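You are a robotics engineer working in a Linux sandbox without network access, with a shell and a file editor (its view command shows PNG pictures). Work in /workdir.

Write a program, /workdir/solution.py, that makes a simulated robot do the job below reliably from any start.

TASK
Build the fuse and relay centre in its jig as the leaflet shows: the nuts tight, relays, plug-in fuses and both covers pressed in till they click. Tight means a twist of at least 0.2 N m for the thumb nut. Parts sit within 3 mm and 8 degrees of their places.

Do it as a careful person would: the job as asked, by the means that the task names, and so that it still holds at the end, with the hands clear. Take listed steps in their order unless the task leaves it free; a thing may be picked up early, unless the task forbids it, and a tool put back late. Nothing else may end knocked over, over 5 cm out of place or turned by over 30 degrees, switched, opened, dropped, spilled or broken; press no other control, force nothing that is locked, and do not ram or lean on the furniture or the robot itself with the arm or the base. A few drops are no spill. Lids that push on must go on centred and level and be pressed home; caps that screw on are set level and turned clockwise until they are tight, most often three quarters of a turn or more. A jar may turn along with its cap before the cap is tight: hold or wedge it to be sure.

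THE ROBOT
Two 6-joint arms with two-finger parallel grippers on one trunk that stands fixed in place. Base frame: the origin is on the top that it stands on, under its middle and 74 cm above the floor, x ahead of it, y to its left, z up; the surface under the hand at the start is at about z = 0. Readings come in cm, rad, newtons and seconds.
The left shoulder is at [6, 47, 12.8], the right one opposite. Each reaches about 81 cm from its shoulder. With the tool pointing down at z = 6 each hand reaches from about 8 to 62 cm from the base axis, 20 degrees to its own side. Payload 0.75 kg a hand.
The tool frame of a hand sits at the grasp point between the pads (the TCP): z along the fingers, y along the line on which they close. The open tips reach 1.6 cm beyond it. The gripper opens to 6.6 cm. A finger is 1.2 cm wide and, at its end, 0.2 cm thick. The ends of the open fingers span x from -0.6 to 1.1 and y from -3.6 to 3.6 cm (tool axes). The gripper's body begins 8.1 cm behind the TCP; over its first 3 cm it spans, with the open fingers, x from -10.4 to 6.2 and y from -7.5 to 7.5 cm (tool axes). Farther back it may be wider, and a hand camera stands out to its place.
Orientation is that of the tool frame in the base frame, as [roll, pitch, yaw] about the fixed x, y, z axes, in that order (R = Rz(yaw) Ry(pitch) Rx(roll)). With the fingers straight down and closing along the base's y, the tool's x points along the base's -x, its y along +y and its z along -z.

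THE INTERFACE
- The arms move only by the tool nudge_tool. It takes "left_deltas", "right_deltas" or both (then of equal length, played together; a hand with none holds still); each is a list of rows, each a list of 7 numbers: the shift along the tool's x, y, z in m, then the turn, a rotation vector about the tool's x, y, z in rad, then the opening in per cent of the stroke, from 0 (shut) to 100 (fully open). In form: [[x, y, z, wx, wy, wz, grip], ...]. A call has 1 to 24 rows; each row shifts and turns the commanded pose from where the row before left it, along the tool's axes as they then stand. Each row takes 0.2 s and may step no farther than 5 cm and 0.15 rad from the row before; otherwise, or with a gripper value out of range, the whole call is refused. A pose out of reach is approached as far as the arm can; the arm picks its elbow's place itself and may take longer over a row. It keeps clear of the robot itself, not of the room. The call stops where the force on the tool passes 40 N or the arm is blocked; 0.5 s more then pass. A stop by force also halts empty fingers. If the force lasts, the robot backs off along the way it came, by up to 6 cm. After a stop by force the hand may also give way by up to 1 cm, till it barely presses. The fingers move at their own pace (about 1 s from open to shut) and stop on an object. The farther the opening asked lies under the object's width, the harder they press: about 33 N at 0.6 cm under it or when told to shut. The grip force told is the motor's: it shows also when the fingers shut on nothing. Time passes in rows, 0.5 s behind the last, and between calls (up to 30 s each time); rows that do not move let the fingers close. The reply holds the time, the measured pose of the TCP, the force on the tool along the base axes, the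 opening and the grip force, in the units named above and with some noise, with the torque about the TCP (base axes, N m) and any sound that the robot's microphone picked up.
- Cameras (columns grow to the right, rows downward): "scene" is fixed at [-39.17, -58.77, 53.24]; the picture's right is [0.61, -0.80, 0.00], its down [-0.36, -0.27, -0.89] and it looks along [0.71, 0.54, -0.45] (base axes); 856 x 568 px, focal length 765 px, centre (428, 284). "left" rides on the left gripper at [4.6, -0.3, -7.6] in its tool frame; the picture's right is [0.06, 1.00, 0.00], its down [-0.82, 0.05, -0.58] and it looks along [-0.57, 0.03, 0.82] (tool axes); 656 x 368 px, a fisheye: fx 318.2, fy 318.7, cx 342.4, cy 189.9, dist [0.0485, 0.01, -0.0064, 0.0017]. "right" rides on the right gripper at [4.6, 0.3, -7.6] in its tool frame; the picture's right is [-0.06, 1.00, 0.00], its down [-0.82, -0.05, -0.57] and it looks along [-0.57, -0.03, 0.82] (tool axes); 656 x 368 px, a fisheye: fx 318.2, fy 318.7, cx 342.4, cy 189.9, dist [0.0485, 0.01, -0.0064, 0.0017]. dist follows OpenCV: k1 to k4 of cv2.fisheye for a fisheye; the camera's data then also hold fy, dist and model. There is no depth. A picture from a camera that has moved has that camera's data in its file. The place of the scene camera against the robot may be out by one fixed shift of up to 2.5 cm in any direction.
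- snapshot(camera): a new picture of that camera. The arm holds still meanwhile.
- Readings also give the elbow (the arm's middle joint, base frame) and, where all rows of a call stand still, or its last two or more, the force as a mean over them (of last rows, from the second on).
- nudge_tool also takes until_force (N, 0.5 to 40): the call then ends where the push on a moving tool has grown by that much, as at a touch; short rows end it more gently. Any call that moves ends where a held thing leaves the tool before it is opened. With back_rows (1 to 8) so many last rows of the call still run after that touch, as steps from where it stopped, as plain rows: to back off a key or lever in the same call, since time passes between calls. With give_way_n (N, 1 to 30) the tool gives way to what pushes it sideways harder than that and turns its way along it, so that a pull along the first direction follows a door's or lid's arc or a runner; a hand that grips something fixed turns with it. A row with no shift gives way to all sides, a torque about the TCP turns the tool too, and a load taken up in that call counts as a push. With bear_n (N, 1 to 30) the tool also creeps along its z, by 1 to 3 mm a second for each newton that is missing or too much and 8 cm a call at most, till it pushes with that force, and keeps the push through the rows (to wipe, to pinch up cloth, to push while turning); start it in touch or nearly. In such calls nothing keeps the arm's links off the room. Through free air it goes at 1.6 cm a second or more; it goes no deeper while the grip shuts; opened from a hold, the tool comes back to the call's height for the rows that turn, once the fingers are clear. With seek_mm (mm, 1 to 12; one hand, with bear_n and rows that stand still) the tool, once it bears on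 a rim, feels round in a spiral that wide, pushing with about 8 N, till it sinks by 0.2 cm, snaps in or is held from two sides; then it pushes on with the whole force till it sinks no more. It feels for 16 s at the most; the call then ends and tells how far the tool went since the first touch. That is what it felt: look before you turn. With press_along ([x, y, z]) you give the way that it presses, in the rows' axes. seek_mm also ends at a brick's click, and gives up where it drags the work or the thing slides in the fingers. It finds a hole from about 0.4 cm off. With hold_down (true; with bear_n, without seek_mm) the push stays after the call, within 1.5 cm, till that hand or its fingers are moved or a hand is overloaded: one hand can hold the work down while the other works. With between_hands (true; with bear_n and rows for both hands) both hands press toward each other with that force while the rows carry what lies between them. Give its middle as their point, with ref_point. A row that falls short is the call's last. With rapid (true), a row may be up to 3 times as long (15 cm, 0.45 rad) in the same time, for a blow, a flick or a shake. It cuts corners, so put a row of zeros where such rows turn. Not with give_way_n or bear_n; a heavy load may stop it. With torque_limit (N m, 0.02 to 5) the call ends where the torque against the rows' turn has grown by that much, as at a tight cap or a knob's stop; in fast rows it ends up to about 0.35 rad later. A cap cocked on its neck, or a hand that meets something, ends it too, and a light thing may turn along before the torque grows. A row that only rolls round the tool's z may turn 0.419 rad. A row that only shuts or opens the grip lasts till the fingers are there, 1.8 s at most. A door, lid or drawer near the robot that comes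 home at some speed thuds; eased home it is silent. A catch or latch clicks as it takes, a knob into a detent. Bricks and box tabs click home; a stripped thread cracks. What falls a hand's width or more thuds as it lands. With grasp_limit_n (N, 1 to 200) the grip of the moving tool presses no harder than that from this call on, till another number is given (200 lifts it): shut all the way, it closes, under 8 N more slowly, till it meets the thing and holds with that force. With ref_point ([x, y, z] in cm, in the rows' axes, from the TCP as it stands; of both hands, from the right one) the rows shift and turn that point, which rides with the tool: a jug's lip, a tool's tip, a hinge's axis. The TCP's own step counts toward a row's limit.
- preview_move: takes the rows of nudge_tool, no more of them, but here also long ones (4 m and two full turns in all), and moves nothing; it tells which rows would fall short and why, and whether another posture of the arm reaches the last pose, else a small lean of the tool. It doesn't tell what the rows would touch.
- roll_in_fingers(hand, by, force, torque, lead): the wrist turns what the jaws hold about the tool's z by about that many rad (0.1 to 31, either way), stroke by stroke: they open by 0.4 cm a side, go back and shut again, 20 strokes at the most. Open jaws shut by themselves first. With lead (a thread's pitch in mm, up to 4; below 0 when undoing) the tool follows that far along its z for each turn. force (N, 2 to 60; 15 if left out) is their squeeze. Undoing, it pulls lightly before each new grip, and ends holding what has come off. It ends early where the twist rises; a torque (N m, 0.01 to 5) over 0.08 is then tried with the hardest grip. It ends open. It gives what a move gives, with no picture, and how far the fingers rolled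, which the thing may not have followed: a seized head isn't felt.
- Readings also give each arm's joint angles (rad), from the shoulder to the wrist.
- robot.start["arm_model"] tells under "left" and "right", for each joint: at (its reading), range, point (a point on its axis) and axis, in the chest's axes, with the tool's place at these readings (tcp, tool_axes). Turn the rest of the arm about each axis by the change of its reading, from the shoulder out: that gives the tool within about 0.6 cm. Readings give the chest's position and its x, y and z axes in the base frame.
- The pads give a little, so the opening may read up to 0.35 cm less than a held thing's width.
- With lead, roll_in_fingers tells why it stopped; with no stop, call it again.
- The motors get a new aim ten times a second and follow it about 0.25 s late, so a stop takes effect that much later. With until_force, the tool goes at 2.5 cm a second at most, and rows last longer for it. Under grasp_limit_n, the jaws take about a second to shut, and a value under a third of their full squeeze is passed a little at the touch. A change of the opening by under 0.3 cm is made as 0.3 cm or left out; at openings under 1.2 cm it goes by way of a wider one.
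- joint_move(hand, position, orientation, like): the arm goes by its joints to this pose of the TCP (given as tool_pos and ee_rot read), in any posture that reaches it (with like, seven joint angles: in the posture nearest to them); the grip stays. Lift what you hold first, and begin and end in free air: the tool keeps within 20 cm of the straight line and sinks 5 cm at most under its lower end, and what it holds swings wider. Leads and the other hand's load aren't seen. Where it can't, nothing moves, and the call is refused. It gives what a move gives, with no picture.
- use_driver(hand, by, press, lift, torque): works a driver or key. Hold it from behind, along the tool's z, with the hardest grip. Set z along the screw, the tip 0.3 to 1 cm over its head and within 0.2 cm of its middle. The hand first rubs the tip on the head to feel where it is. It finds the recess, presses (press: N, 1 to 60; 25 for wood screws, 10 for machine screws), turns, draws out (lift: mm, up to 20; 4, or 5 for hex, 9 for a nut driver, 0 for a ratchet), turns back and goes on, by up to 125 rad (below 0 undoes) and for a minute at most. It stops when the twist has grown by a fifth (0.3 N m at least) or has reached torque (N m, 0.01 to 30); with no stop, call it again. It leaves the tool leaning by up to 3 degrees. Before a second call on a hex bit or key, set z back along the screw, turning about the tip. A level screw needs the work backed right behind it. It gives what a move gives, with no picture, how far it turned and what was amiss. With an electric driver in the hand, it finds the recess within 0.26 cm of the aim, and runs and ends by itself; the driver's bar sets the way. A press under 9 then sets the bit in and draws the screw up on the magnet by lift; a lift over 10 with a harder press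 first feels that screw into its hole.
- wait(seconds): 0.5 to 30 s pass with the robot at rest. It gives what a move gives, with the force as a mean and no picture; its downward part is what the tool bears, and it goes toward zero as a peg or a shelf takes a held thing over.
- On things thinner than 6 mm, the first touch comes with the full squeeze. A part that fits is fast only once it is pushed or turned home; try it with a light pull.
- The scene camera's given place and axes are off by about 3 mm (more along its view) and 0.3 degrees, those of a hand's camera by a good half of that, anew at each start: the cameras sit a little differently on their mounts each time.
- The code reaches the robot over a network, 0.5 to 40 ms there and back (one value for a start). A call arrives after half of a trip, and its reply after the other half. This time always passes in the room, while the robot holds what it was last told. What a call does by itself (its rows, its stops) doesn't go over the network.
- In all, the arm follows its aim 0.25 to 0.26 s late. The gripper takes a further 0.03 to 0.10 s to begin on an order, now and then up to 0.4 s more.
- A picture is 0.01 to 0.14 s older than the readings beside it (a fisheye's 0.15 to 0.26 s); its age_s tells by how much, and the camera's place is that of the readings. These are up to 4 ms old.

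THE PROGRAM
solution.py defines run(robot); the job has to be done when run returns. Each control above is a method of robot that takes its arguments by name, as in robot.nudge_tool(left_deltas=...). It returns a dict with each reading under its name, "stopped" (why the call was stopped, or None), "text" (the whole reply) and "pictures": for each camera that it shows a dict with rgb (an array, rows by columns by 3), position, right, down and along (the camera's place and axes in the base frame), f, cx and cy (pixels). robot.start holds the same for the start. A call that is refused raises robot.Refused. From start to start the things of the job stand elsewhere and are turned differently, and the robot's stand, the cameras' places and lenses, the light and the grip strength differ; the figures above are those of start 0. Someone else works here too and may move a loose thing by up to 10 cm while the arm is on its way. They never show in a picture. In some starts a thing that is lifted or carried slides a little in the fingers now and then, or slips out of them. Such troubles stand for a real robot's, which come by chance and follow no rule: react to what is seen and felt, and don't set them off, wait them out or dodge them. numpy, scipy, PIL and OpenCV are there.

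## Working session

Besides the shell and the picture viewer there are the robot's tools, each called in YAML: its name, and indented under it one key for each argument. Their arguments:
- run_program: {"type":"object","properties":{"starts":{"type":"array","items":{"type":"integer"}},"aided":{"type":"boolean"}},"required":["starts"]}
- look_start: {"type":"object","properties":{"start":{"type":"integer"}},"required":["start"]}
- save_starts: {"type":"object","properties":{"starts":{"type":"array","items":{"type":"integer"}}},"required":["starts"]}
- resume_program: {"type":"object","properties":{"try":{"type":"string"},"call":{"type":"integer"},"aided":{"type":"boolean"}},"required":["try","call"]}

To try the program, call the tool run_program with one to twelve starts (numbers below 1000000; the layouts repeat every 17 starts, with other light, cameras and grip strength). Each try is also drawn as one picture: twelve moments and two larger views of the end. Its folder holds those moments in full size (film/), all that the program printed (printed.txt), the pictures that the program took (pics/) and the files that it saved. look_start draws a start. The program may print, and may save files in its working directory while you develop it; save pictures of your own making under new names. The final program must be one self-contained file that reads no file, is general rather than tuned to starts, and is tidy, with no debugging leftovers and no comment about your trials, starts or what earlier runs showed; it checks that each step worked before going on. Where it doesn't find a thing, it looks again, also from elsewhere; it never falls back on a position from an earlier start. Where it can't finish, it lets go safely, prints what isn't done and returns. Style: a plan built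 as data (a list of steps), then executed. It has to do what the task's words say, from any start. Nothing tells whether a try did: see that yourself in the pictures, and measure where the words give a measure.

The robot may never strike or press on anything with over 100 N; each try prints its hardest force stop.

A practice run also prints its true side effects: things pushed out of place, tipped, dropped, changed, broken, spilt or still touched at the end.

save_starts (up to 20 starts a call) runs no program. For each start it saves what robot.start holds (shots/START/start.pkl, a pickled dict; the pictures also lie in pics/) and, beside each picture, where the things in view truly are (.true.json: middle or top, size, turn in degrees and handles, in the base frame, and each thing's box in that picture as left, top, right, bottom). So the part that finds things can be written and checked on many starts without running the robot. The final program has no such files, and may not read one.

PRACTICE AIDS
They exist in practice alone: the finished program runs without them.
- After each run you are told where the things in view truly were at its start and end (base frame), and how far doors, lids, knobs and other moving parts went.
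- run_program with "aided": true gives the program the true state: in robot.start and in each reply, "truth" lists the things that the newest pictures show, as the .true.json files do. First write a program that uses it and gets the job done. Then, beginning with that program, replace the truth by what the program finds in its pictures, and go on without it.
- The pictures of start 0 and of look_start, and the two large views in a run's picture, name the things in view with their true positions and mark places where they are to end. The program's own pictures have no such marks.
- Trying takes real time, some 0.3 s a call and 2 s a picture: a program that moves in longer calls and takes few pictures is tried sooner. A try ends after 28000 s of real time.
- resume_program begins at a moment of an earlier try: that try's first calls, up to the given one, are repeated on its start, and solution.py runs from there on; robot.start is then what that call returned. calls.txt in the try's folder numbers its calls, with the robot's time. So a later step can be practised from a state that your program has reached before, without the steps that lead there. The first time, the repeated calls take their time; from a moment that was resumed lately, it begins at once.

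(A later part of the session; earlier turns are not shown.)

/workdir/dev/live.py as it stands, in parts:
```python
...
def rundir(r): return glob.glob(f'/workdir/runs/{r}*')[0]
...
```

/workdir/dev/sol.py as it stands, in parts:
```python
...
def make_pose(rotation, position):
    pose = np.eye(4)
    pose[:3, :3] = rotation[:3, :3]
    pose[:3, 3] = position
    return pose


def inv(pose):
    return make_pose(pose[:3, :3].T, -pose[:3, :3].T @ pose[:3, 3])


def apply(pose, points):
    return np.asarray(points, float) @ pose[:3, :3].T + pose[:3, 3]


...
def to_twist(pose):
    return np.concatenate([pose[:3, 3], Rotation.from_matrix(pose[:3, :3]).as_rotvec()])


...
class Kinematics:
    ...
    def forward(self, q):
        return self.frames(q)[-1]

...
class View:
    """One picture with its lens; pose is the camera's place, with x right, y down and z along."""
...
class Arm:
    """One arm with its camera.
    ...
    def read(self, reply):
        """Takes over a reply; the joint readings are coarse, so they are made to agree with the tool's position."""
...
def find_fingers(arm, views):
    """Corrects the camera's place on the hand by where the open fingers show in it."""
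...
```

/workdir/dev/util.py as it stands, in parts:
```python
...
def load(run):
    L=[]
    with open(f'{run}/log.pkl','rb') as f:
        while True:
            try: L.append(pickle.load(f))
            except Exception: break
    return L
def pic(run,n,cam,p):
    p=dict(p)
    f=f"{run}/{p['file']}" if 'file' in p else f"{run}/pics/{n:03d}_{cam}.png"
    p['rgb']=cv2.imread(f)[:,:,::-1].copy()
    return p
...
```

```bash
cd /workdir; cat src/75_plan.py src/80_skills.py
```

```text
# ---------------------------------------------------------------- choosing grips

HOVER = 3.0
STEEPEST = math.cos(58 * DEG)

# A hand at a part: the part's pose as the grip has it, the tool's pose, the opening that clears the part, and the cost.
Hold = namedtuple("Hold", "arm grip pose tool opening cost")
# Taking a part and putting it somewhere; final tells whether that is its place in the box.
Move = namedtuple("Move", "cost take put final")
# What is added to a move's cost when it only turns a part over, and when it does not even do that.
TURNED_OVER, NO_BETTER = 10.0, 20.0


def levelled(tool, core, share):
    """The tool's pose with this share of its sideways lean taken out."""
    closing = tool[:3, 1]
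    turn = unit(np.cross(closing, UP)) * -math.asin(closing[2]) * share
    return shift(*core) @ from_twist([0.0, 0.0, 0.0, *turn]) @ shift(*-core) @ tool


def straddles(kind, tool, opening):
    """Whether the open fingers, at a pose in a part's frame, are clear of that part."""
    return (kind.shape.bodies.distance(apply(tool, hand_points(opening))).min() > 0.02
            and finger_bodies(round(opening, 1)).distance(apply(inv(tool), kind.points)).min() > 0.02)


def try_hold(bench, arm, kind, pose, grip, share, things, taking):
    """A hold, if the arm reaches it and the fingers have room."""
    sunk = apply(pose, kind.shape.corners)[:, 2].min()
    sunk = sunk if sunk < 0.3 else 0.0
    standing = raised(pose, -sunk)
    tool, roll = standing @ grip.pose, abs(pose[2, :3] @ grip.pose[:3, 1])
    if share:
        tool = levelled(tool, apply(standing, kind.core), share)
    if apply(tool, TIP_CORNERS)[:, 2].min() - abs(tool[2, 1]) * grip.width / 2 < 0.08 or tool[2, 2] > -STEEPEST:
        return None
    q = arm.reach(tool)
    if q is None or arm.reach(raised(tool, HOVER)) is None:
        return None
    for play in (1.6, 0.8) if taking else (0.6,):
        opening = grip.width + play + 2 * roll * share
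        among, over = bench.room(arm, q, opening, things)
        if among > 0 and over > 0 and straddles(kind, inv(standing) @ tool, opening):
            among = min(among, bench.room(arm, q, grip.width, things)[0])
            cost = arm.effort(q) + 1 + tool[2, 2] + 0.7 * max(0.0, 1 - among / 0.7) + roll * (1 + 2 * share) + 0.3 * (taking and play < 1)
            return Hold(arm, grip, pose, raised(tool, sunk), opening, cost) if among > 0 else None
    return None


def holds(bench, arm, kind, pose, grips, things, taking):
    """For each of these grips, the best way to take a part at a pose, or else to put it there."""
    found, grips = {}, list(grips)
    axes = np.array([grip.pose[:3, :3] for grip in grips]).reshape(-1, 3, 3)
    for turned in (pose @ turn for turn in kind.turns):
        _, rolls, ups = (turned[2, :3] @ axes).T
        for index in np.flatnonzero((ups < -0.4) & (np.abs(rolls) < 0.72)):
            grip = grips[index]
            for share in (0.0, 0.5, 1.0) if taking and abs(rolls[index]) > 0.1 else (0.0,):
                least = found[grip].cost if grip in found else 99.0
                if 1 + ups[index] + abs(rolls[index]) < least - 0.1:
                    hold = try_hold(bench, arm, kind, turned, grip, share, things, taking)
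                    if hold and hold.cost < least:
                        found[grip] = hold
    return found


def cheapest(moves):
    return min((move for move in moves if move), key=lambda move: move.cost, default=None)


def pair_up(takes, puts, final):
    """The cheapest move by a grip that serves at both ends, or None."""
    return cheapest(Move(take.cost + puts[grip].cost + grip.cost, take, puts[grip], final) for grip, take in takes.items() if grip in puts)


def free_spots(arms, things, count=2):
    """The roomiest places on the table within easy reach of these arms."""
    places = level_grid((10, 53), (-54, 55), 1.5, 2.0).reshape(-1, 3)
    merit = np.minimum(np.min([thing.bodies.distance(places) for thing in things], axis=0), 9.0)
    merit -= 0.3 * np.maximum(0, np.abs(places[:, 1]) - 46)
    for arm in arms:
        away = np.linalg.norm(places[:, :2] - arm.kin.shoulder[:2], axis=1)
        merit -= 0.12 * np.abs(away - 40) + 20 * ((away < 24) | (away > 56))
    chosen = []
    for place in places[np.argsort(-merit)]:
        if len(chosen) < count and all(norm(place - other) > 7 for other in chosen):
            chosen.append(place)
    return chosen


def ways_to_lie(kind, rest, places):
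    round_one = len(kind.turns) > 2 and abs(rest[2, 2]) > 0.99
    return [kind.lying(rest, *place[:2], yaw * DEG) for place in places for yaw in range(0, 360, 360 if round_one else 30)]


def best_takes(bench, arm, part, things):
    takes = holds(bench, arm, part.kind, part.pose, part.kind.grips, things, True)
    return dict(sorted(takes.items(), key=lambda item: item[1].cost + item[0].cost)[:40])


def lay_ready(bench, part, takes, arm, fitter, fittings, things):
    """The best move that lays a part down so that it can be fitted from there, or else at least turns it over."""
    kind, moves = part.kind, []
    places = free_spots({arm, fitter}, things)
    now = np.argmin(leans(kind, part.pose))
    for order, rest in enumerate(kind.rests):
        ranked = []
        for pose in ways_to_lie(kind, rest, places):
            onward = pair_up(holds(bench, fitter, kind, pose, fittings, things, True), fittings, True)
            ranked.append((0.5 * order + (onward.cost if onward else TURNED_OVER if order < now else NO_BETTER), pose))
        for cost, pose in sorted(ranked, key=lambda entry: entry[0]):
            if moves and cost > cheapest(moves).cost - 0.4:
                break
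            move = pair_up(takes, holds(bench, arm, kind, pose, takes, things, False), False)
            if move:
                moves.append(move._replace(cost=cost + 0.4 * move.cost))
        if moves and cheapest(moves).cost < TURNED_OVER:
            break
    return cheapest(moves)


def plan_move(bench, part, goal, fitter, things):
    """The next move that brings a part toward its goal, or None."""
    kind = part.kind
    fittings = holds(bench, fitter, kind, goal, [grip for grip in kind.grips if grip.final], things, False)
    if not fittings:
        return None
    direct = pair_up(holds(bench, fitter, kind, part.pose, fittings, things, True), fittings, True)
    if direct and direct.cost < 3.0:
        return direct
    moves = [direct._replace(cost=direct.cost - 1.5)] if direct else []
    for arm in sorted(bench.arms.values(), key=lambda arm: arm is not fitter):
        takes = {} if arm is not fitter and cheapest(moves) else best_takes(bench, arm, part, things)
        if takes:
            moves.append(lay_ready(bench, part, takes, arm, fitter, fittings, things))
    return cheapest(moves)


def lay_aside(bench, arm, kind, takes, things):
    """The best move by one of these holds that lays a part on any free spot, or None."""
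    places = free_spots([arm], things)
    for rest in kind.rests:
        move = cheapest(pair_up(takes, holds(bench, arm, kind, pose, takes, things, False), False) for pose in ways_to_lie(kind, rest, places))
        if move:
            return move
    return None


def ways_out(bench, arm, part, things):
    """Shifts over the table that bring a part into the open, those that let it be taken first."""
    points, ranked = apply(part.pose, part.kind.points), []
    least = min(clearance(things, points), 0.3) - 0.2
    for way in (apply(rot_z(yaw * DEG), (length, 0.0, 0.0)) for yaw in range(0, 360, 20) for length in (2.0, 4.0, 7.0)):
        if all(clearance(things, points + share * way) > least for share in np.linspace(0, 1, 7)[1:]):
            away = norm((part.core + way - arm.kin.shoulder)[:2])
            ranked.append((0.15 * abs(away - 40) + 0.15 * norm(way) - clearance(things, points + way), way))
    ways = [way for _, way in sorted(ranked, key=lambda entry: entry[0])[:10]]
    return sorted(ways, key=lambda way: not best_takes(bench, arm, Part(part.kind, shift(*way) @ part.pose), things))


def plan_drag(bench, arm, part, ways, things):
    """A hold with the shut fingertips on top of a part, and the first of these shifts that it has room for; or None."""
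    column = part.core + np.outer(np.arange(0.0, 4.0, 0.05), UP)
    top = column[np.flatnonzero(part.bodies.distance(column) < 0.05).max(initial=0)]

    def cost(tool):
        q = arm.reach(tool)
        among = bench.room(arm, q, 0.0, things)[0] if q is not None else -1.0
        return arm.effort(q) + 3 * (1 + tool[2, 2]) + max(0.0, 1 - among) if among > 0 else math.inf

    tools = [tool_down((0, 0, 0), yaw * DEG, tilt * DEG) for tilt in range(-45, 46, 15) for yaw in range(0, 360, 15)]
    tools = [shift(*(top - min(apply(tool, TIP_CORNERS), key=lambda corner: corner[2]) * UP - apply(tool, TIP) * (1, 1, 0))) @ tool for tool in tools]
    tools = [tool for tool in sorted(tools, key=cost)[:25] if cost(tool) < math.inf]
    for way in ways:
        for tool in tools:
            if all(cost(shift(*step) @ tool) < math.inf for step in (HOVER * UP, way / 2, way, way + HOVER * UP)):
                return Hold(arm, None, part.pose, tool, 0.0, 0.0), way
    return None
# ---------------------------------------------------------------- taking and putting

def squeezed(in_hand, grip, core):
    """A part's pose in the hand once the pads have squared and centred it."""
    axis, middle = in_hand[:3, :3] @ grip.pose[:3, 1], apply(in_hand, core)
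    turn = unit(np.cross(axis, (0, 1, 0))) * angle_between(axis, (0, 1, 0))
    return from_twist([middle[0], 0.0, middle[2], *turn]) @ shift(*-middle) @ in_hand


def glance(bench, arm, part, pose):
    """Fits a part, whose pose is nearly known, in one picture from where the hand stands."""
    spread = (0.25, 0.25, 0.08, 0.02, 0.02, 0.06)
    view, hiders = arm.look(), bench.hiders(apply(pose, part.kind.core), part)
    fits = [refit([view], part.kind, pose, hiders, spread, lengths) for lengths in ((0.8, 0.5, 0.3, 0.15, 0.08), (0.3, 0.15, 0.08))]
    return max(fits, key=lambda fit: fit.score)


def come_down(bench, part, take):
    """Brings the fingers down to a part, by a last look at it; gives the tool's pose there."""
    arm, hover = take.arm, raised(take.tool, HOVER)
    wide = min(FULL_OPENING, max(5.0, take.opening + 2.0))
    arm.grip = wide if bench.room(arm, arm.reach(hover), wide, bench.things())[0] > 0.2 else take.opening
    bench.travel(arm, hover)
    seen, part.known = glance(bench, arm, part, take.pose), False
    log("   last look %.2f (was %.2f) seen %.0f" % (seen.score, part.score, seen.seen), (seen.pose - take.pose)[:3, 3].round(2))  # DEV
    if seen.score < 0.55 * min(part.score, 0.6):
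        raise Trouble("it is no longer where it was")
    tool, part.pose = seen.pose @ inv(take.pose) @ take.tool, seen.pose
    arm.set_grip(take.opening)
    arm.lower(tool, (2.2, 1.5, 0.9))
    arm.lower(tool, (0.4, 0.0), free=False)
    log("   at grip", arm.miss(tool).round(2), arm.force)  # DEV
    if norm(arm.miss(tool)) > 0.6:
        raise Trouble("the fingers did not get down to it")
    return tool


def drag(bench, part, hold, way):
    """Draws a part over the table with the shut fingertips on top of it."""
    tool = raised(come_down(bench, part, hold), -0.45)
    hold.arm.move(tool, free=False)
    log("   bears", hold.arm.miss(tool).round(2), hold.arm.force)  # DEV
    hold.arm.move(shift(*way) @ tool, 0.7, free=False)
    log("   dragged", hold.arm.miss(shift(*way) @ tool).round(2), hold.arm.force)  # DEV
    hold.arm.rise(HOVER)
    part.pose = shift(*way) @ part.pose


def pick(bench, part, take):
    """Takes a part and lifts it."""
    arm, tool = take.arm, come_down(bench, part, take)
    arm.set_grip(max(0.0, take.grip.width - 1.0))
    log("   shut", arm.opening, take.grip.width, arm.miss(tool).round(2))  # DEV
    if not -0.45 < arm.opening - take.grip.width < 0.3:
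        arm.set_grip(take.opening)
        raise Trouble("the fingers missed it")
    arm.held, arm.hold, arm.in_hand = part, take, squeezed(inv(arm.tool) @ part.pose, take.grip, part.kind.core)
    arm.rise(HOVER)
    if not see_in_hand(arm, arm.look(), part.shape):
        raise Trouble("it does not lie in the fingers as planned")


def still_holds(arm):
    return arm.opening > arm.hold.grip.width - 0.5


def see_in_hand(arm, view, shape):
    """Finds where the held part lies between the fingers, where it may have slid."""
    kind, pose = arm.held.kind, view.tool @ arm.in_hand
    if not still_holds(arm):
        raise Trouble("it slipped out of the fingers")
    frame = view.tool @ shift(*apply(arm.in_hand, kind.core))

    def fitted(slide):
        start = frame @ slide @ inv(frame) @ pose
        return fit_shape([view], shape, start, frame, (0.2, 0.05, 0.15, 0.01, 0.06, 0.015), (10, 6, 4, 3))

    fit = fitted(np.eye(4))
    if fit.score < kind.clear_score:
        slides = [shift(x, 0.0, z) @ rot_y(turn) for x in (-0.4, 0.0, 0.4) for z in (0.0, 0.5) for turn in (-0.25, 0.0, 0.25)]
        other = max(map(fitted, slides), key=lambda fit: fit.score * fit.seen)
        fit = other if other.score * other.seen > 1.2 * fit.score * fit.seen else fit
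    log("   in hand %.2f seen %.0f" % (fit.score, fit.seen), to_twist(inv(frame) @ fit.pose @ inv(pose) @ frame).round(3))  # DEV
    if fit.score > 0.5 * kind.clear_score:
        arm.in_hand = inv(view.tool) @ fit.pose
    return fit.score > 0.5 * kind.clear_score


def let_go(arm, opening):
    part, arm.held = arm.held, None
    part.pose = arm.tool @ arm.in_hand
    arm.set_grip(opening)
    arm.rise(HOVER)


def set_down(bench, put):
    """Lays the held part on the table and sees whether it stayed as it was laid."""
    arm, part = put.arm, put.arm.held
    bench.travel(arm, raised(put.tool, HOVER))
    see_in_hand(arm, arm.look(), part.shape)
    tool = put.pose @ inv(arm.in_hand)
    tool = raised(tool, max(0.0, 0.08 - apply(tool, hand_points(arm.opening))[:, 2].min()))
    arm.lower(tool, (1.6, 0.8))
    arm.lower(tool, (0.3, 0.0), free=False)
    log("   put down", arm.miss(tool).round(2), arm.force)  # DEV
    let_go(arm, put.opening + 0.8)
    arm.set_grip(FULL_OPENING)
    seen = glance(bench, arm, part, make_pose(put.pose, (*part.pose[:2, 3], put.pose[2, 3])))
    log("   lies %.2f" % seen.score)  # DEV
    part.pose, part.score, part.known = seen.pose, seen.score, seen.score > part.kind.clear_score


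# ---------------------------------------------------------------- fitting parts to the box

def see_box(bench, view, *hiders):
    """The box's pose as one picture has it."""
    hiders = [*hiders, *(part.bodies for part in bench.parts if part.fitted and part.shape.opaque)]
    fit = fit_box(view, bench.box.pose, hiders=hiders)
    if fit.score < 0.45:
        fit = max(fit, fit_box(view, bench.box.pose, True, hiders), key=lambda fit: fit.score)
    log("   box %.2f seen %.0f" % (fit.score, fit.seen), to_twist(inv(bench.box.pose) @ fit.pose).round(3))  # DEV
    return fit.pose if fit.score > 0.3 else bench.box.pose


def aim_at_box(bench, arm, place):
    """From a picture with the part in the hand: the tool's pose that brings the part to a place in the box."""
    view = arm.look()
    if not see_in_hand(arm, view, arm.held.kind.on_box):
        raise Trouble("it does not lie in the fingers as planned")
    held = Thing(arm.held.shape, view.tool @ arm.in_hand)
    goal = see_box(bench, view, *[held.bodies] * held.shape.opaque) @ place @ inv(arm.in_hand)
    q = arm.kin.inverse(goal)
    if q is None or clearance(bench.things(), apply(bench.box.pose @ place @ inv(arm.in_hand), hand_points(arm.opening))) < -0.1:
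        raise Trouble("it has slid too far in the fingers")
    return goal


def seat(bench, step, put):
    """Lowers the held part into its place and lets go of it."""
    arm, part = put.arm, put.arm.held
    place = inv(bench.box.pose) @ put.pose
    bench.travel(arm, raised(put.tool, step.entry + 4.0))
    goal = aim_at_box(bench, arm, place)
    foot = apply(arm.in_hand, part.shape.low * UP)
    arm.lower(goal, step.entry + np.array([2.6, 1.6, 0.9, 0.4]))
    for _ in range(3):
        goal = aim_at_box(bench, arm, place)
        log("   over its place", arm.miss(raised(goal, step.entry), foot).round(2), (to_twist(goal @ inv(arm.tool))[3:] / DEG).round(1))  # DEV
        if norm(arm.miss(goal, foot)[:2]) < 0.2:
            break
        arm.lower(goal, step.entry + np.array([1.5, 0.9, 0.4]))
    arm.lower(goal, step.entry + np.array([0.1, -0.2, -0.5]), free=False)
    log("   entered", arm.miss(goal, foot).round(2), arm.force)  # DEV
    if step.entry > 0.4 and -arm.miss(goal, foot)[2] > step.entry - 0.25:
        arm.feel_for_hole(6.0, 0.3)
        log("   felt", arm.miss(goal, foot).round(2), arm.force, arm.reply["stopped"])  # DEV
        if -arm.miss(goal, foot)[2] > step.entry - 0.25:
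            raise Trouble("it does not go in")
    elif step.entry > 0.4:
        arm.lower(goal, [height for height in (0.5, 0.0, -0.25) if height < step.entry - 0.6], free=False)
    log("   seated", arm.miss(goal, foot).round(2), arm.force)  # DEV
    part.fitted = True
    let_go(arm, put.opening)
    part.pose = bench.box.pose @ step.place


def over_box(bench, arm, point, yaws):
    """Brings the fingers upright over a point of the box; gives the tool's pose with its middle line's tip on that point."""
    tools = [tool_down(point, yaw) @ shift(z=-TIP[2]) for yaw in yaws]
    reached = [(tool, arm.reach(bench.box.pose @ tool)) for tool in tools]
    costs = [arm.effort(q) - min(0.0, bench.room(arm, q, arm.grip, bench.fixtures)[0]) if q is not None else 99.0 for _, q in reached]
    tool = tools[int(np.argmin(costs))]
    bench.travel(arm, raised(bench.box.pose @ tool, HOVER))
    return see_box(bench, arm.look()) @ tool


def press(bench, arm, part, step):
    """Presses on a part with the fingertips, harder and harder till it clicks."""
    arm.grip = 0.0
    tool = over_box(bench, arm, apply(step.place, part.shape.high * UP) + step.travel * UP, (0.5 * math.pi, -0.5 * math.pi))
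    tool = tool @ shift(-TIP[0] / 2)
    arm.lower(tool, (2.2, 1.5, 0.9, 0.4))
    arm.lower(tool, (0.0, -0.2), free=False)
    touching, arm.sounds = arm.aim, []
    log("   touch", arm.miss(tool).round(2), arm.force)  # DEV
    with contextlib.suppress(Stopped):
        for force in (10, 18, 24, 29, 34, 40, 48):
            arm.bear_down(touching, force)
            log("   press", force, arm.miss(tool).round(2), arm.force, arm.sounds)  # DEV
            if arm.sounds:
                break
        arm.bear_down(touching, 0)
    log("   pressed", arm.miss(tool).round(2), arm.force, arm.sounds, arm.reply["stopped"])  # DEV
    clicked = any("snap" in sound or "click" in sound for sound in arm.sounds)
    arm.rise(HOVER)
    if not clicked:
        raise Trouble("it did not click")


def tighten(bench, arm, part, step):
    """Turns a nut down by strokes of the wrist, and then on till it takes the twist asked for."""
    arm.grip = 3.5
    stud = step.place[:3, 3]
    toward = heading(apply(bench.box.pose, stud) - arm.kin.shoulder) - heading(bench.box.pose[:, 0])
    tool = over_box(bench, arm, stud + (step.travel + 0.15) * UP, [toward])
    arm.lower(tool, (2.2, 1.5, 0.9, 0.4, 0.0))
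    log("   at nut", arm.miss(tool).round(2), arm.force, arm.q[5].round(2))  # DEV
    for stroke in range(16):
        arm.roll(-2.3 - arm.aim[5])
        if stroke % 3 == 0:
            arm.hang(tool[:3, 3] - min(0.06 * stroke, 0.5) * UP)
        arm.set_grip(1.6)
        if arm.opening < 2.1:
            raise Trouble("the nut is not on its stud")
        try:
            arm.roll(4.6, torque_limit=0.3)
        except Stopped as stop:
            log("   stop", stroke, (tool - arm.tool)[:3, 3].round(2), arm.force, arm.torque, stop)  # DEV
            if "torque" not in str(stop):
                raise
            break
        log("   stroke", stroke, (tool - arm.tool)[:3, 3].round(2), arm.force, arm.torque[2], arm.opening)  # DEV
        arm.set_grip(3.5)
    twists = []
    while len(twists) < 8 and sum(twist > 1.7 * NUT_TWIST for twist in twists) < 2:
        arm.roll(0.06)
        twists.append(arm.torque[2])
    log("   twists", np.array(twists))  # DEV
    arm.set_grip(3.5)
    arm.rise(HOVER)
    if max(twists) < 1.4 * NUT_TWIST:
        raise Trouble("the nut is not tight")


def measure(bench, views, part, step):
    """How a part sits against its place: its shift, the angle that it is off by, and how well it was seen."""
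    goal = bench.box.pose @ step.place
    hiders, anchored = bench.hiders(goal[:3, 3], part), [copy.copy(view) for view in views]
    for view in anchored:
        view.pose = bench.box.pose @ inv(see_box(bench, view)) @ view.pose
    spread, reaches = (0.15, 0.15, 0.25, 0.05, 0.05, 0.05), reaches_for(views, goal[:3, 3], (0.35, 0.2, 0.12, 0.08))
    starts = [raised(goal, height) for height in {0.0, step.travel}]
    fit = max((fit_shape(anchored, part.kind.on_box, start, shift(*start[:3, 3]), spread, reaches, hiders) for start in starts),
              key=lambda fit: fit.score)
    gap = (fit.pose - goal)[:3, 3]
    log("   measure", step.name, gap.round(2), "angle %.1f score %.2f seen %.0f" % (turn_between(part.kind, fit.pose, goal) / DEG, fit.score, fit.seen))  # DEV
    return gap, turn_between(part.kind, fit.pose, goal), fit.score
```

```bash
cd /workdir; cat src/90_job.py exp/dev.py exp/rec.py; cat dev/live.py dev/tr.py dev/show.py
```

```text
# ---------------------------------------------------------------- the job

NUT_TWIST = 0.2

# One part: where it ends in the box's frame, what finishes it and how far down that takes it,
# and how far above where it is let go it first meets the box.
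Step = namedtuple("Step", "name kind hand place finish travel entry")


def across(x, y, z):
    return shift(x, y, z) @ rot_z(math.pi / 2)


ROWS = (("far", ROW), ("near", -ROW))
PLUGS = [(POWER_RELAY, POWER_RELAY), (MICRO_RELAY, MICRO_RELAY), (FUSE_20, FUSE_30), (FUSE_40, FUSE_20), (FUSE_30, FUSE_60)]
PLAN = [
    Step("busbar", BUSBAR, "left", across(0.0, STUD_COLUMNS[0], 4.82), None, 0.0, 1.6),
    *(Step(kind.name, kind, "left", across(x, 8.65, 4.7), None, 0.0, 1.36) for kind, (_, x) in zip((STRIP_150, STRIP_100), ROWS)),
    *(Step(f"thumb nut {column + 1}, {row} row", NUT, "left", across(x, y, 5.6), tighten, 0.7, 0.47)
      for column, y in enumerate(STUD_COLUMNS) for row, x in ROWS),
    *(Step(f"{kind.name}, {row} row", kind, "right", across(x, y, 1.8 + kind.shape.high[2]), press, 0.5, 0.25)
      for kinds, y in zip(PLUGS, POCKET_COLUMNS) for kind, (row, x) in zip(kinds, ROWS)),
    Step("stud cover", STUD_COVER, "left", shift(0.0, 8.585, LEDGE + 2.2), press, 0.3, 0.65),
    Step("socket cover", SOCKET_COVER, "right", shift(0.0, -5.535, LEDGE + 1.725), press, 0.3, 0.65),
]
NEEDED = Counter(step.kind for step in PLAN)


def locate(bench, arm, kind):
    """A loose part of a kind, seen from close by; what is not where it was is looked for nearby, then everywhere."""
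    surveys = 0
    while bench.loose(kind) or surveys < 2:
        if not bench.loose(kind):
            bench.false_spots = [] if surveys else bench.false_spots
            survey(bench)
            surveys += 1
            continue
        part = min(bench.loose(kind), key=lambda part: (not part.known, part.troubles, norm(part.core - arm.kin.shoulder)))
        if part.known or examine(bench, arm, part):
            return part
        bench.parts.remove(part)
        bench.false_spots.append((kind, part.core))
        search(bench, arm, kind, part.core)
    raise Trouble("it was not found")


def shift_about(bench, arm, part, roll):
    """Rolls a part that lies on its edge over, or else draws it into the open; tells whether that could be done."""
    arm, things = nearest_arm(bench, part.core, arm), bench.things(part)
    if roll:
        ways = [-2.8 * unit(part.pose[:3, 2] * (1, 1, 0))] if abs(part.pose[2, 2]) < 0.5 else []
    else:
        ways = [] if best_takes(bench, arm, part, things) else ways_out(bench, arm, part, things)
    planned = plan_drag(bench, arm, part, ways, things)
    log("  drag", part.kind.name, planned and planned[1].round(1))  # DEV
    if planned:
        drag(bench, part, *planned)
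    return bool(planned)


def make_room(bench, arm, part, goal):
    """Lays aside the loose part that lies nearest to a part or to its goal."""
    others = [other for other in bench.parts if other is not part and not other.fitted]
    for other in sorted(others, key=lambda other: other.bodies.distance(np.array([part.core, goal[:3, 3]])).min())[:3]:
        if examine(bench, arm, other):
            mover, things = nearest_arm(bench, other.core, arm), bench.things(other)
            move = lay_aside(bench, mover, other.kind, best_takes(bench, mover, other, things), things)
            if move:
                pick(bench, other, move.take)
                return set_down(bench, move.put)
    raise Trouble("there is no way to take it")


def fetch(bench, step):
    """Gets a part into the hand that fits it; gives the hold by which it goes in."""
    arm, goal = bench.arms[step.hand], raised(bench.box.pose @ step.place, step.travel)
    for _ in range(6):
        part = locate(bench, arm, step.kind)
        move = plan_move(bench, part, goal, arm, bench.things(part))
        if (move is None or move.cost > NO_BETTER) and shift_about(bench, arm, part, move is not None):
            continue
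        if move is None:
            make_room(bench, arm, part, goal)
            continue
        log("  move", move.final, move.take.arm.hand, "cost %.2f" % move.cost, "tilts %.0f %.0f" % tuple(angle_between(h.tool[:3, 2], -UP) / DEG for h in move[1:3]), "width", move.take.grip.width, move.put.tool[:3, 3].round(1))  # DEV
        pick(bench, part, move.take)
        if move.final:
            return move.put
        set_down(bench, move.put)
        part.known &= move.cost < TURNED_OVER
    raise Trouble("there is no way to take it")


def recover(bench):
    """Brings both hands into free air, empty."""
    reply = bench.robot.wait(seconds=0.5)
    for arm in bench.arms.values():
        arm.read(reply)
        if arm.held and not still_holds(arm):
            arm.held.pose, arm.held = shift(*arm.tool[:2, 3], 1.0), None
        if not arm.held and arm.opening > arm.grip + 0.3:
            arm.set_grip(min(FULL_OPENING, arm.opening + 0.8))
        if arm.tool[2, 3] < 12:
            arm.rise(HOVER)
        if arm.held:
            move = lay_aside(bench, arm, arm.held.kind, {arm.hold.grip: arm.hold}, bench.things())
            if move is None:
                raise Trouble("there is no place to lay it down")
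            set_down(bench, move.put)


def sits_right(bench, views, part, step, height):
    gap, angle, score = measure(bench, views, part, step)
    return score > 0.6 * part.kind.clear_score and norm(gap[:2]) < 0.35 and -0.3 < gap[2] < height + 0.3 and angle < 12 * DEG


def check(bench, arm, part, step, height):
    """Whether a part sits in its place, at most so high; a picture that says no is checked from elsewhere."""
    arm.set_grip(FULL_OPENING)
    views = [arm.look()]
    while not sits_right(bench, views, part, step, height):
        if len(views) == 3:
            return False
        views.append(look_closely(bench, arm, part.core, 12 + 2 * part.shape.radius, views, part))
    return True


def carry_out(bench, step):
    arm, part, reason = bench.arms[step.hand], None, None
    for _ in range(10):
        try:
            if reason:
                recover(bench)
            if part is None or not part.fitted:
                put = fetch(bench, step)
                part = arm.held
                seat(bench, step, put)
            part.fitted = check(bench, arm, part, step, step.travel)
            if not part.fitted:
                raise Trouble("it does not sit in its place")
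            if step.finish:
                step.finish(bench, arm, part, step)
            return part
        except (Trouble, bench.robot.Refused) as trouble:
            reason = trouble
            log("  TROUBLE", step.name, trouble)  # DEV
    raise Trouble(f"{step.name}: {reason}")


def get_ready(bench):
    if bench.box: return  # DEV
    unfold(bench)
    survey(bench, calibrate_arms(bench))


def run(robot):
    bench, done = Bench(robot), {}
    try:
        get_ready(bench)
        for step in PLAN:
            if step.name in done or skipped(step): continue  # DEV
            checkpoint(bench, done, step)  # DEV
            done[step.name] = carry_out(bench, step)
    except (Trouble, robot.Refused) as trouble:
        print(f"Stopped at {trouble}. Not done:", "; ".join(step.name for step in PLAN if step.name not in done))
    checkpoint(bench, done, None)  # DEV
    with contextlib.suppress(Trouble, robot.Refused):
        recover(bench)
        for arm in bench.arms.values():
            bench.park(arm)
import re, io, glob, json
np.set_printoptions(precision=3,suppress=True,linewidth=200)
_R=[None]; SKIP=[]
def log(*a):
    r=_R[0]; line=' '.join(str(x) for x in a); r.txt.write('%4d %s\n'%(r.n,line)); r.txt.flush()
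    if 'TROUBLE' in line: print(r.n,line[:150])
def _names():
    G=globals(); N={}
    for n,v in G.items():
        if isinstance(v,(Kind,Shape)) or isinstance(v,type) and v.__module__==__name__: N[id(v)]=('g',n)
        if isinstance(v,Kind):
            N[id(v.shape)]=('s',n)
            for i,g in enumerate(v.grips): N[id(g)]=('grip',n,i)
    return N
class _P(pickle.Pickler):
    def persistent_id(s,o): return ('robot',) if isinstance(o,Rec) else ('hold',) if isinstance(o,Hold) else s.N.get(id(o))
class _U(pickle.Unpickler):
    def persistent_load(s,k):
        G=globals()
        return _R[0] if k[0]=='robot' else None if k[0]=='hold' else G[k[1]] if k[0]=='g' else G[k[1]].shape if k[0]=='s' else G[k[1]].grips[k[2]]
def _key(rep): return '%.1f_%.2f_%.2f_%.2f'%(rep['time'],rep['left_tool_pos'][0],rep['right_tool_pos'][1],rep['right_tool_pos'][0])
def checkpoint(bench,done,step):
    r=bench.robot; rep=r.wait(seconds=0.5)
    for a in bench.arms.values(): a.read(rep); a.reply=None
    os.makedirs('ck',exist_ok=True)
    with open(f'ck/{r.n}.pk','wb') as f:
        p=_P(f); p.N=_names(); p.dump((bench,done,r.n))
    open('/workdir/data/ck_index.txt','a').write(f'{_key(rep)} {os.path.abspath(f"ck/{r.n}.pk")}\n')
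    log('CKPT',step.name if step else 'end','t=%.0f cpu=%.0f real=%.0f'%(rep['time'],time.process_time(),time.time()-r.t0))
def resumed(r):
    if r.start['time']<1: return Bench(r),{}
    idx=[l.split() for l in open('/workdir/data/ck_index.txt')]; k=np.array([float(x) for x in _key(r.start).split('_')])
    path=min(idx[::-1],key=lambda e: np.abs((np.array([float(x) for x in e[0].split('_')])-k)*[.1,1,1,1]).sum())[1]
    bench,done,r.n=_U(open(path,'rb')).load(); log('resumed',path)
    for a in bench.arms.values(): a.read(r.start)
    return bench,done
def skipped(step): return any(re.search(s,step.name) for s in SKIP)
_run=run
def run(robot):
    _R[0]=r=Rec(robot,True); r.txt=open('log.txt','w')
    try: _run(r)
    finally: print('END t=%.0f calls=%d cpu=%.0f real=%.0f'%(r.last['time'],r.n,time.process_time(),time.time()-r.t0))
import pickle, time, os, sys
class Rec:
    """dev wrapper: logs each call and reply (pictures as jpg/png refs)"""
    def __init__(s, robot, keep=False):
        s.r=robot; s.Refused=robot.Refused; s.start=s.start0=s.last=robot.start; s.n=0; s.keep=keep
        s.f=open('log.pkl','wb'); s.dump('start',{},robot.start,0); s.t0=time.time()
    def dump(s,name,kw,rep,dt):
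        rep=dict(rep); pics={}
        for c,p in rep.get('pictures',{}).items():
            p=dict(p); rgb=p.pop('rgb')
            if s.keep or name=='start':
                os.makedirs('im',exist_ok=True)
                p['file']=f'im/{s.n:04d}_{c}.png'; cv2.imwrite(p['file'],rgb[:,:,::-1],[cv2.IMWRITE_PNG_COMPRESSION,1])
            pics[c]=p
        rep['pictures']=pics
        pickle.dump((s.n,name,kw,rep,dt),s.f); s.f.flush()
    def note(s,what,**kw):
        pickle.dump((s.n,'note:'+what,kw,{},0),s.f); s.f.flush()
    def __getattr__(s,name):
        def call(**kw):
            t=time.time()
            try: rep=getattr(s.r,name)(**kw)
            except s.Refused as e:
                s.n+=1; s.dump(name,kw,{'refused':str(e)},time.time()-t); raise
            s.n+=1; s.last=rep; s.dump(name,kw,rep,time.time()-t)
            return rep
        return call
"""helpers: a run's bench at a checkpoint, and its views by call number"""
import sys,glob,io; sys.path.insert(0,'/workdir/dev')
from util import *
import sol; from sol import *
G=vars(sol); exec(open('/workdir/exp/rec.py').read(),G); G['run']=None; exec(open('/workdir/exp/dev.py').read(),G); G['log']=lambda *a: print(*a)
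def rundir(r): return glob.glob(f'/workdir/runs/{r}*')[0]
def bench_at(r,n):
    d=rundir(r); k=max(int(f.split('/')[-1][:-3]) for f in glob.glob(d+'/ck/*.pk') if int(f.split('/')[-1][:-3])<=n)
    return G['_U'](open(f'{d}/ck/{k}.pk','rb')).load()[0]
_L={}
def view(r,b,n0):
    d=rundir(r)
    if d not in _L: _L[d]=load(d)
    last=None; out=None
    for n,name,kw,rep,dt in _L[d]:
        if n>n0: break
        if 'left_tool_pos' in rep: last=rep
        if name=='snapshot': out=(n,kw['camera'],rep,last)
    n,h,rep,last=out; a=b.arms[h]
    class Rb:
        def wait(s,seconds): return last
        def snapshot(s,camera): return {'pictures':{h:pic(d,n,h,rep['pictures'][h])}}
    a.robot=Rb(); v=a.look(); v.truth=rep.get('truth'); v.n=n; v.arm=a; return v
def flip(im): return im[::-1,::-1].copy()
"""python3 dev/tr.py RUN n0 n1 [name]: replies with truth near the busier tool"""
import sys,glob,re; sys.path.insert(0,'/workdir/dev')
from util import *
run=glob.glob(f'/workdir/runs/{sys.argv[1]}*')[0]; h='right'
for n,name,kw,rep,dt in load(run):
    if 'left_deltas' in kw or kw.get('hand')=='left' or kw.get('camera')=='left': h='left'
    if 'right_deltas' in kw or kw.get('hand')=='right' or kw.get('camera')=='right': h='right'
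    if int(sys.argv[2])<=n<=int(sys.argv[3]) and 'left_tool_pos' in rep:
        p=np.array(rep[h+'_tool_pos']); T=[t for t in rep.get('truth') or [] if 'centre' in t and (len(sys.argv)<5 or sys.argv[4] in t['name'])]
        t=min(T,key=lambda t:np.linalg.norm(np.array(t['centre'])-p),default=None)
        snd=' | '.join(l[:110] for l in rep['text'].splitlines() if not re.match(r'(left_|right_|chest|time|left joints|right joints|stops so far)',l))
        print(n,name[:5],len(kw.get(h+'_deltas',[])),p,np.array(rep[h+'_ft_force']),rep[h+'_grip_width'],t and (t['name'][:5],t['centre'],t['yaw'],t['tilt']),snd)
"""python3 dev/show.py RUN cols scale n... : the pictures taken at or just before these calls"""
import sys; sys.path.insert(0,'/workdir/dev')
from util import *
import glob
run=glob.glob(f'/workdir/runs/{sys.argv[1]}*')[0]; cols=int(sys.argv[2]); sc=float(sys.argv[3])
al=sorted(glob.glob(f'{run}/im/*.png'))
fs=[[f for f in al if int(os.path.basename(f)[:4])<=int(n)][-1] for n in sys.argv[4:]]
mont([gam(cv2.imread(f),0.7)[::-1,::-1].copy() for f in fs],'/workdir/tmp/m.png',cols,sc,[os.path.basename(f)[:-4] for f in fs])
```

```bash
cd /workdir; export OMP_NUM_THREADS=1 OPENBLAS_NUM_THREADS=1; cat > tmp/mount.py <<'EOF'
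import sys; sys.path.insert(0,'/workdir/dev')
from live import *
from scipy.spatial.transform import Rotation as Rot
for run in sys.argv[1:]:
    d=rundir(run); L=load(d); st=L[0][3]
    class Rb: start=st
    st['pictures']={h:pic(d,0,h,st['pictures'][h]) for h in ('left','right')}
    A={h:Arm(Rb,h) for h in ('left','right')}
    def rd(rep,h): return make_pose(Rot.from_euler('xyz',rep[h+'_ee_rot']).as_matrix(),rep[h+'_tool_pos'])
    for h,a in A.items():
        print(run,h,'read_mount',to_twist(a.read_mount),' from ee',to_twist(inv(rd(st,h))@View(st['pictures'][h]).read_pose), 'fk-ee',to_twist(inv(rd(st,h))@a.read_kin.forward(a.q)))
    last=None;k={'left':0,'right':0}
    for n,name,kw,rep,dt in L:
        if 'left_tool_pos' in rep and name!='snapshot': last=rep
        if name=='snapshot' and n>0:
            h=kw['camera']; k[h]+=1
            if k[h]%8: continue
            a=A[h]; a.read(last); p=rep['pictures'][h]
            u,_,vt=np.linalg.svd(np.array([p['right'],p['down'],p['along']]).T); C=make_pose(u@vt,p['position'])
            print(n,h,'mount by fk',to_twist(inv(a.read_mount)@inv(a.read_kin.forward(a.q))@C),'by ee',to_twist(inv(a.read_mount)@inv(rd(last,h))@C),'fk-ee',to_twist(inv(rd(last,h))@a.read_kin.forward(a.q)))
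EOF
python3 tmp/mount.py 027
```

```text
027 left read_mount [ 4.606 -0.25  -7.606 -0.49  -0.463  1.456]  from ee [ 4.599 -0.236 -7.61  -0.488 -0.464  1.457] fk-ee [0.    0.    0.    0.001 0.001 0.002]
027 right read_mount [ 4.474  0.203 -7.786 -0.469 -0.499  1.572]  from ee [ 4.464  0.205 -7.792 -0.468 -0.498  1.572] fk-ee [ 0.    -0.    -0.     0.     0.001  0.   ]
54 right mount by fk [ 0.118 -0.035 -0.155 -0.001 -0.003  0.001] by ee [ 0.108 -0.024 -0.154 -0.    -0.002  0.001] fk-ee [ 0.    -0.    -0.    -0.001  0.001 -0.   ]
79 right mount by fk [ 0.251 -0.367 -0.117 -0.001  0.001  0.002] by ee [ 0.252 -0.366 -0.117 -0.     0.001  0.001] fk-ee [-0.     0.    -0.     0.     0.    -0.001]
84 left mount by fk [-0.033  0.019 -0.016  0.001 -0.002  0.002] by ee [-0.043  0.039 -0.015  0.004 -0.001  0.001] fk-ee [ 0.     0.     0.    -0.     0.002 -0.001]
109 left mount by fk [-0.103 -0.064 -0.037  0.002  0.002  0.001] by ee [-0.093 -0.061 -0.037  0.002  0.001  0.002] fk-ee [-0.    -0.    -0.     0.     0.     0.002]
154 left mount by fk [ 0.04  -0.041 -0.046 -0.001  0.001  0.001] by ee [ 0.044 -0.042 -0.046 -0.001  0.     0.002] fk-ee [ 0.     0.    -0.    -0.    -0.     0.001]
180 left mount by fk [ 0.006 -0.047 -0.021  0.001  0.     0.001] by ee [ 0.011 -0.048 -0.021  0.001 -0.     0.001] fk-ee [ 0.    -0.    -0.     0.    -0.     0.001]
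224 left mount by fk [-0.005 -0.063 -0.088 -0.001  0.003  0.002] by ee [ 0.006 -0.056 -0.088  0.     0.001  0.004] fk-ee [ 0.    -0.    -0.     0.     0.001  0.002]
276 left mount by fk [-0.004 -0.093 -0.008 -0.     0.002  0.002] by ee [-0.001 -0.083 -0.008  0.001  0.001  0.002] fk-ee [-0.    -0.    -0.     0.     0.001  0.   ]
367 left mount by fk [-0.052 -0.091 -0.074  0.001  0.002  0.003] by ee [-0.04  -0.101 -0.074  0.     0.     0.004] fk-ee [ 0.    -0.    -0.     0.001 -0.001  0.001]
468 left mount by fk [-0.018 -0.089 -0.056  0.     0.003  0.003] by ee [-0.023 -0.083 -0.056  0.001  0.003  0.003] fk-ee [-0.    -0.    -0.    -0.001  0.001 -0.   ]
558 left mount by fk [-0.003 -0.056 -0.016 -0.001  0.001  0.001] by ee [-0.011 -0.048 -0.015 -0.     0.002  0.002] fk-ee [ 0.    -0.     0.    -0.001  0.001  0.   ]
```

```bash
cd /workdir; export OMP_NUM_THREADS=1 OPENBLAS_NUM_THREADS=1; cat > tmp/mount.py <<'EOF'
import sys; sys.path.insert(0,'/workdir/dev')
from live import *
from scipy.spatial.transform import Rotation as Rot
for run in sys.argv[1:]:
    d=rundir(run); L=load(d); st=L[0][3]
    def rd(rep,h): return make_pose(Rot.from_euler('xyz',rep[h+'_ee_rot']).as_matrix(),rep[h+'_tool_pos'])
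    last=None;D={'left':[],'right':[]}
    for n,name,kw,rep,dt in L:
        if 'left_tool_pos' in rep and name!='snapshot': last=rep
        if name=='snapshot' and n>0:
            h=kw['camera']; p=rep['pictures'][h]
            u,_,vt=np.linalg.svd(np.array([p['right'],p['down'],p['along']]).T); C=make_pose(u@vt,p['position'])
            D[h].append((rd(last,h),C))
            if n<8: print([k for k in rep if k!='pictures'])
    for h,E in D.items():
        A=np.vstack([np.c_[C[:3,:3],np.eye(3)] for T,C in E]); y=np.concatenate([C[:3,3]-T[:3,3] for T,C in E])
        x=np.linalg.lstsq(A,y,rcond=None)[0]; r=(A@x-y)
        x0=np.linalg.lstsq(A[:,:3],y,rcond=None)[0]; r0=A[:,:3]@x0-y
        R=Rot.from_matrix(np.array([T[:3,:3].T@C[:3,:3] for T,C in E])); m=R.mean()
        print(run,h,len(E),'m',m.apply(x[:3]).round(3),'b',x[3:].round(3),'res',r.std().round(4),'without b',r0.std().round(4),'rot res',(m.inv()*R).as_rotvec().std(0).round(4))
EOF
python3 tmp/mount.py 027 024_start18 024_start19 025_start20 025_start21 025_start22 025_start23 025_start24 025_start26
```

```text
027 left 76 m [ 4.653 -0.282 -7.599] b [0.049 0.023 0.008] res 0.0158 without b 0.0255 rot res [0.001 0.001 0.001]
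027 right 20 m [ 4.642  0.276 -7.599] b [ 0.201 -0.075  0.193] res 0.0127 without b 0.1181 rot res [0.001 0.001 0.001]
024_start18 left 31 m [ 4.64  -0.282 -7.601] b [ 0.039 -0.011  0.005] res 0.0161 without b 0.0263 rot res [0.001 0.001 0.001]
024_start18 right 46 m [ 4.648  0.272 -7.609] b [ 0.032 -0.122  0.118] res 0.0155 without b 0.072 rot res [0.001 0.001 0.001]
024_start19 left 34 m [ 4.64  -0.281 -7.606] b [-0.038  0.011 -0.004] res 0.0163 without b 0.0256 rot res [0.001 0.001 0.001]
024_start19 right 46 m [ 4.645  0.274 -7.608] b [-0.078  0.128  0.119] res 0.0149 without b 0.0869 rot res [0.001 0.001 0.001]
025_start20 left 34 m [ 4.646 -0.279 -7.605] b [ 0.038  0.022 -0.   ] res 0.0139 without b 0.0211 rot res [0.001 0.001 0.001]
025_start20 right 46 m [ 4.643  0.282 -7.606] b [ 0.134 -0.05   0.121] res 0.0155 without b 0.0782 rot res [0.001 0.001 0.001]
025_start21 left 34 m [ 4.646 -0.275 -7.603] b [0.012 0.043 0.006] res 0.0167 without b 0.0251 rot res [0.001 0.001 0.001]
025_start21 right 40 m [ 4.644  0.278 -7.614] b [0.171 0.044 0.147] res 0.0136 without b 0.0731 rot res [0.001 0.001 0.001]
025_start22 left 31 m [ 4.642 -0.278 -7.601] b [-0.023 -0.024  0.003] res 0.0176 without b 0.0217 rot res [0.001 0.001 0.001]
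025_start22 right 46 m [ 4.643  0.282 -7.61 ] b [-0.122  0.053  0.121] res 0.0154 without b 0.0833 rot res [0.001 0.001 0.001]
025_start23 left 34 m [ 4.641 -0.28  -7.598] b [-0.031 -0.004  0.009] res 0.0123 without b 0.0187 rot res [0.001 0.001 0.001]
025_start23 right 46 m [ 4.646  0.277 -7.605] b [-0.097  0.091  0.118] res 0.0126 without b 0.08 rot res [0.001 0.001 0.001]
025_start24 left 19 m [ 4.638 -0.285 -7.605] b [ 0.043 -0.014 -0.003] res 0.0136 without b 0.0271 rot res [0.001 0.001 0.001]
025_start24 right 16 m [ 4.636  0.281 -7.59 ] b [ 0.054 -0.137  0.136] res 0.0115 without b 0.073 rot res [0.001 0.001 0.   ]
025_start26 left 34 m [ 4.643 -0.283 -7.609] b [-0.028  0.03  -0.001] res 0.0148 without b 0.0271 rot res [0.001 0.001 0.001]
025_start26 right 46 m [ 4.642  0.282 -7.595] b [0.007 0.179 0.166] res 0.0161 without b 0.0826 rot res [0.001 0.001 0.001]
```

```bash
cd /workdir; export OMP_NUM_THREADS=1 OPENBLAS_NUM_THREADS=1; cat dev/clean.py | head -60; cat > tmp/mount2.py <<'EOF'
import sys; sys.path.insert(0,'/workdir/dev')
from live import *
from scipy.spatial.transform import Rotation as Rot
import pickle
for d in sorted(glob.glob('/workdir/runs/02[45]_*')):
    L=load(d); st=L[0][3]
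    class Rb: start=st
    st['pictures']={h:pic(d,0,h,st['pictures'][h]) for h in ('left','right')}
    A={h:Arm(Rb,h) for h in ('left','right')}
    last=None;V={'left':[],'right':[]}
    for n,name,kw,rep,dt in L:
        if n>51: break
        if 'left_tool_pos' in rep and name!='snapshot': last=rep
        if name=='snapshot' and n>0:
            h=kw['camera']; a=A[h]; a.read(last); v=View(pic(d,n,h,rep['pictures'][h])); v.q=a.q; v.opening=a.opening; V[h].append(v)
    for h,a in A.items():
        R=Rot.from_matrix(np.array([(inv(a.kin.forward(v.q))@v.read_pose)[:3,:3] for v in V[h]])).mean()
        a.read_mount=make_pose(R.as_matrix(),(4.642,-0.28*a.side,-7.603))
        f=find_fingers(a,V[h][:7])
        print(d[-7:],h[0],'rot',R.as_rotvec().round(4),'finger shift',to_twist(f.pose).round(3),'%.2f'%f.score, V[h][0].focal,V[h][0].centre)
EOF
python3 tmp/mount2.py | sort -k2,2 -s
```

```text
from state import *
import glob
CLEAN=['runs/024_start18','runs/024_start19']+sorted(glob.glob('runs/025_*'))
def load_clean(run):
    A,V=arms_views(run)
    st=pickle.load(open(sorted(glob.glob(f'{run}/ck/*.pkl'))[0],'rb'))
    for h,a in A.items(): a.offsets,a.mount,a.finger_mount,a.kin.shoulder=st['arms'][h][:4]
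    for v in V: v.arm.place(v)
    return A,V,st['box']
def far_views(V): return [v for v in V if v.tag in (None,'survey')]
FIX=pickle.load(open('/workdir/data/fix2.pkl','rb')) if os.path.exists('/workdir/data/fix2.pkl') else {}
def things_of(run,box):
    T=[Thing(BOX,box),Thing(POLE,np.eye(4))]+[Thing(ARM_BASE,shift(6,47*s)) for s in (1,-1)]
    for n,p in FIX[run].items(): T.append(Part(KINDS[n],p) if n in KINDS else Thing(getattr(sol,n),p))
    return T
OFF=np.array([.45,.12,.05])
def family(kind): 
    n=kind.name
    return 'strip fuse' if 'strip' in n else 'plug-in fuse' if 'fuse' in n else 'copper busbar' if n=='busbar' else n
start18 l rot [-0.49  -0.461  1.458] finger shift [-0.14   0.077  0.531  0.001  0.002  0.001] 0.71 [318.2 318.7] [341.9 189.4]
start19 l rot [-0.49  -0.461  1.457] finger shift [-0.     0.08  -0.003 -0.001 -0.     0.001] 0.71 [318.2 318.7] [341.9 189.4]
start20 l rot [-0.491 -0.462  1.459] finger shift [ 0.096  0.03   0.081  0.001 -0.    -0.   ] 0.69 [318.2 318.7] [341.9 189.4]
start21 l rot [-0.49  -0.462  1.459] finger shift [-0.041  0.034  0.318  0.001  0.001  0.   ] 0.71 [318.2 318.7] [341.9 189.4]
start22 l rot [-0.491 -0.462  1.458] finger shift [ 0.327 -0.107 -0.256  0.002  0.003 -0.   ] 0.69 [318.2 318.7] [341.9 189.4]
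start23 l rot [-0.491 -0.462  1.458] finger shift [-0.131 -0.     0.354  0.001  0.001 -0.001] 0.69 [318.2 318.7] [341.9 189.4]
start24 l rot [-0.491 -0.462  1.458] finger shift [ 0.083  0.097 -0.097  0.002  0.001 -0.002] 0.70 [318.2 318.7] [341.9 189.4]
start26 l rot [-0.492 -0.461  1.458] finger shift [ 0.036  0.254  0.433  0.     0.    -0.001] 0.61 [318.2 318.7] [341.9 189.4]
start27 l rot [-0.491 -0.462  1.457] finger shift [ 0.089  0.05   0.16   0.001  0.001 -0.001] 0.63 [318.2 318.7] [341.9 189.4]
start28 l rot [-0.491 -0.462  1.458] finger shift [ 0.185 -0.209 -0.032  0.     0.002  0.003] 0.71 [318.2 318.7] [341.9 189.4]
start29 l rot [-0.49  -0.462  1.458] finger shift [-0.23   0.042  0.211  0.002 -0.001 -0.001] 0.64 [318.2 318.7] [341.9 189.4]
start30 l rot [-0.491 -0.462  1.458] finger shift [ 0.172  0.071 -0.308  0.002  0.001 -0.   ] 0.67 [318.2 318.7] [341.9 189.4]
start18 r rot [-0.469 -0.499  1.574] finger shift [ 0.35   0.003  0.013 -0.001  0.     0.   ] 0.66 [318.2 318.7] [341.9 189.4]
start19 r rot [-0.469 -0.499  1.574] finger shift [-0.131 -0.045  0.145  0.001  0.001 -0.002] 0.64 [318.2 318.7] [341.9 189.4]
start20 r rot [-0.47  -0.499  1.575] finger shift [ 0.11   0.124  0.299 -0.001  0.001 -0.001] 0.64 [318.2 318.7] [341.9 189.4]
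start21 r rot [-0.469 -0.498  1.575] finger shift [ 0.26   0.138 -0.038 -0.001 -0.001  0.001] 0.67 [318.2 318.7] [341.9 189.4]
start22 r rot [-0.47  -0.498  1.575] finger shift [ 0.187 -0.117  0.018 -0.     0.001 -0.001] 0.65 [318.2 318.7] [341.9 189.4]
start23 r rot [-0.469 -0.499  1.575] finger shift [ 0.029  0.005  0.042  0.001  0.001 -0.   ] 0.64 [318.2 318.7] [341.9 189.4]
start24 r rot [-0.469 -0.499  1.574] finger shift [-0.03  -0.225  0.4    0.003  0.    -0.005] 0.64 [318.2 318.7] [341.9 189.4]
start26 r rot [-0.47  -0.499  1.575] finger shift [ 0.151 -0.104  0.25   0.001  0.002 -0.003] 0.62 [318.2 318.7] [341.9 189.4]
start27 r rot [-0.469 -0.498  1.575] finger shift [ 0.012  0.184  0.055 -0.    -0.001 -0.001] 0.64 [318.2 318.7] [341.9 189.4]
start28 r rot [-0.469 -0.499  1.575] finger shift [ 0.006 -0.039  0.221  0.     0.    -0.   ] 0.64 [318.2 318.7] [341.9 189.4]
start29 r rot [-0.469 -0.498  1.574] finger shift [ 0.032 -0.074  0.029 -0.     0.001 -0.001] 0.66 [318.2 318.7] [341.9 189.4]
start30 r rot [-0.469 -0.498  1.574] finger shift [ 0.224  0.096 -0.262 -0.001  0.    -0.001] 0.67 [318.2 318.7] [341.9 189.4]
```

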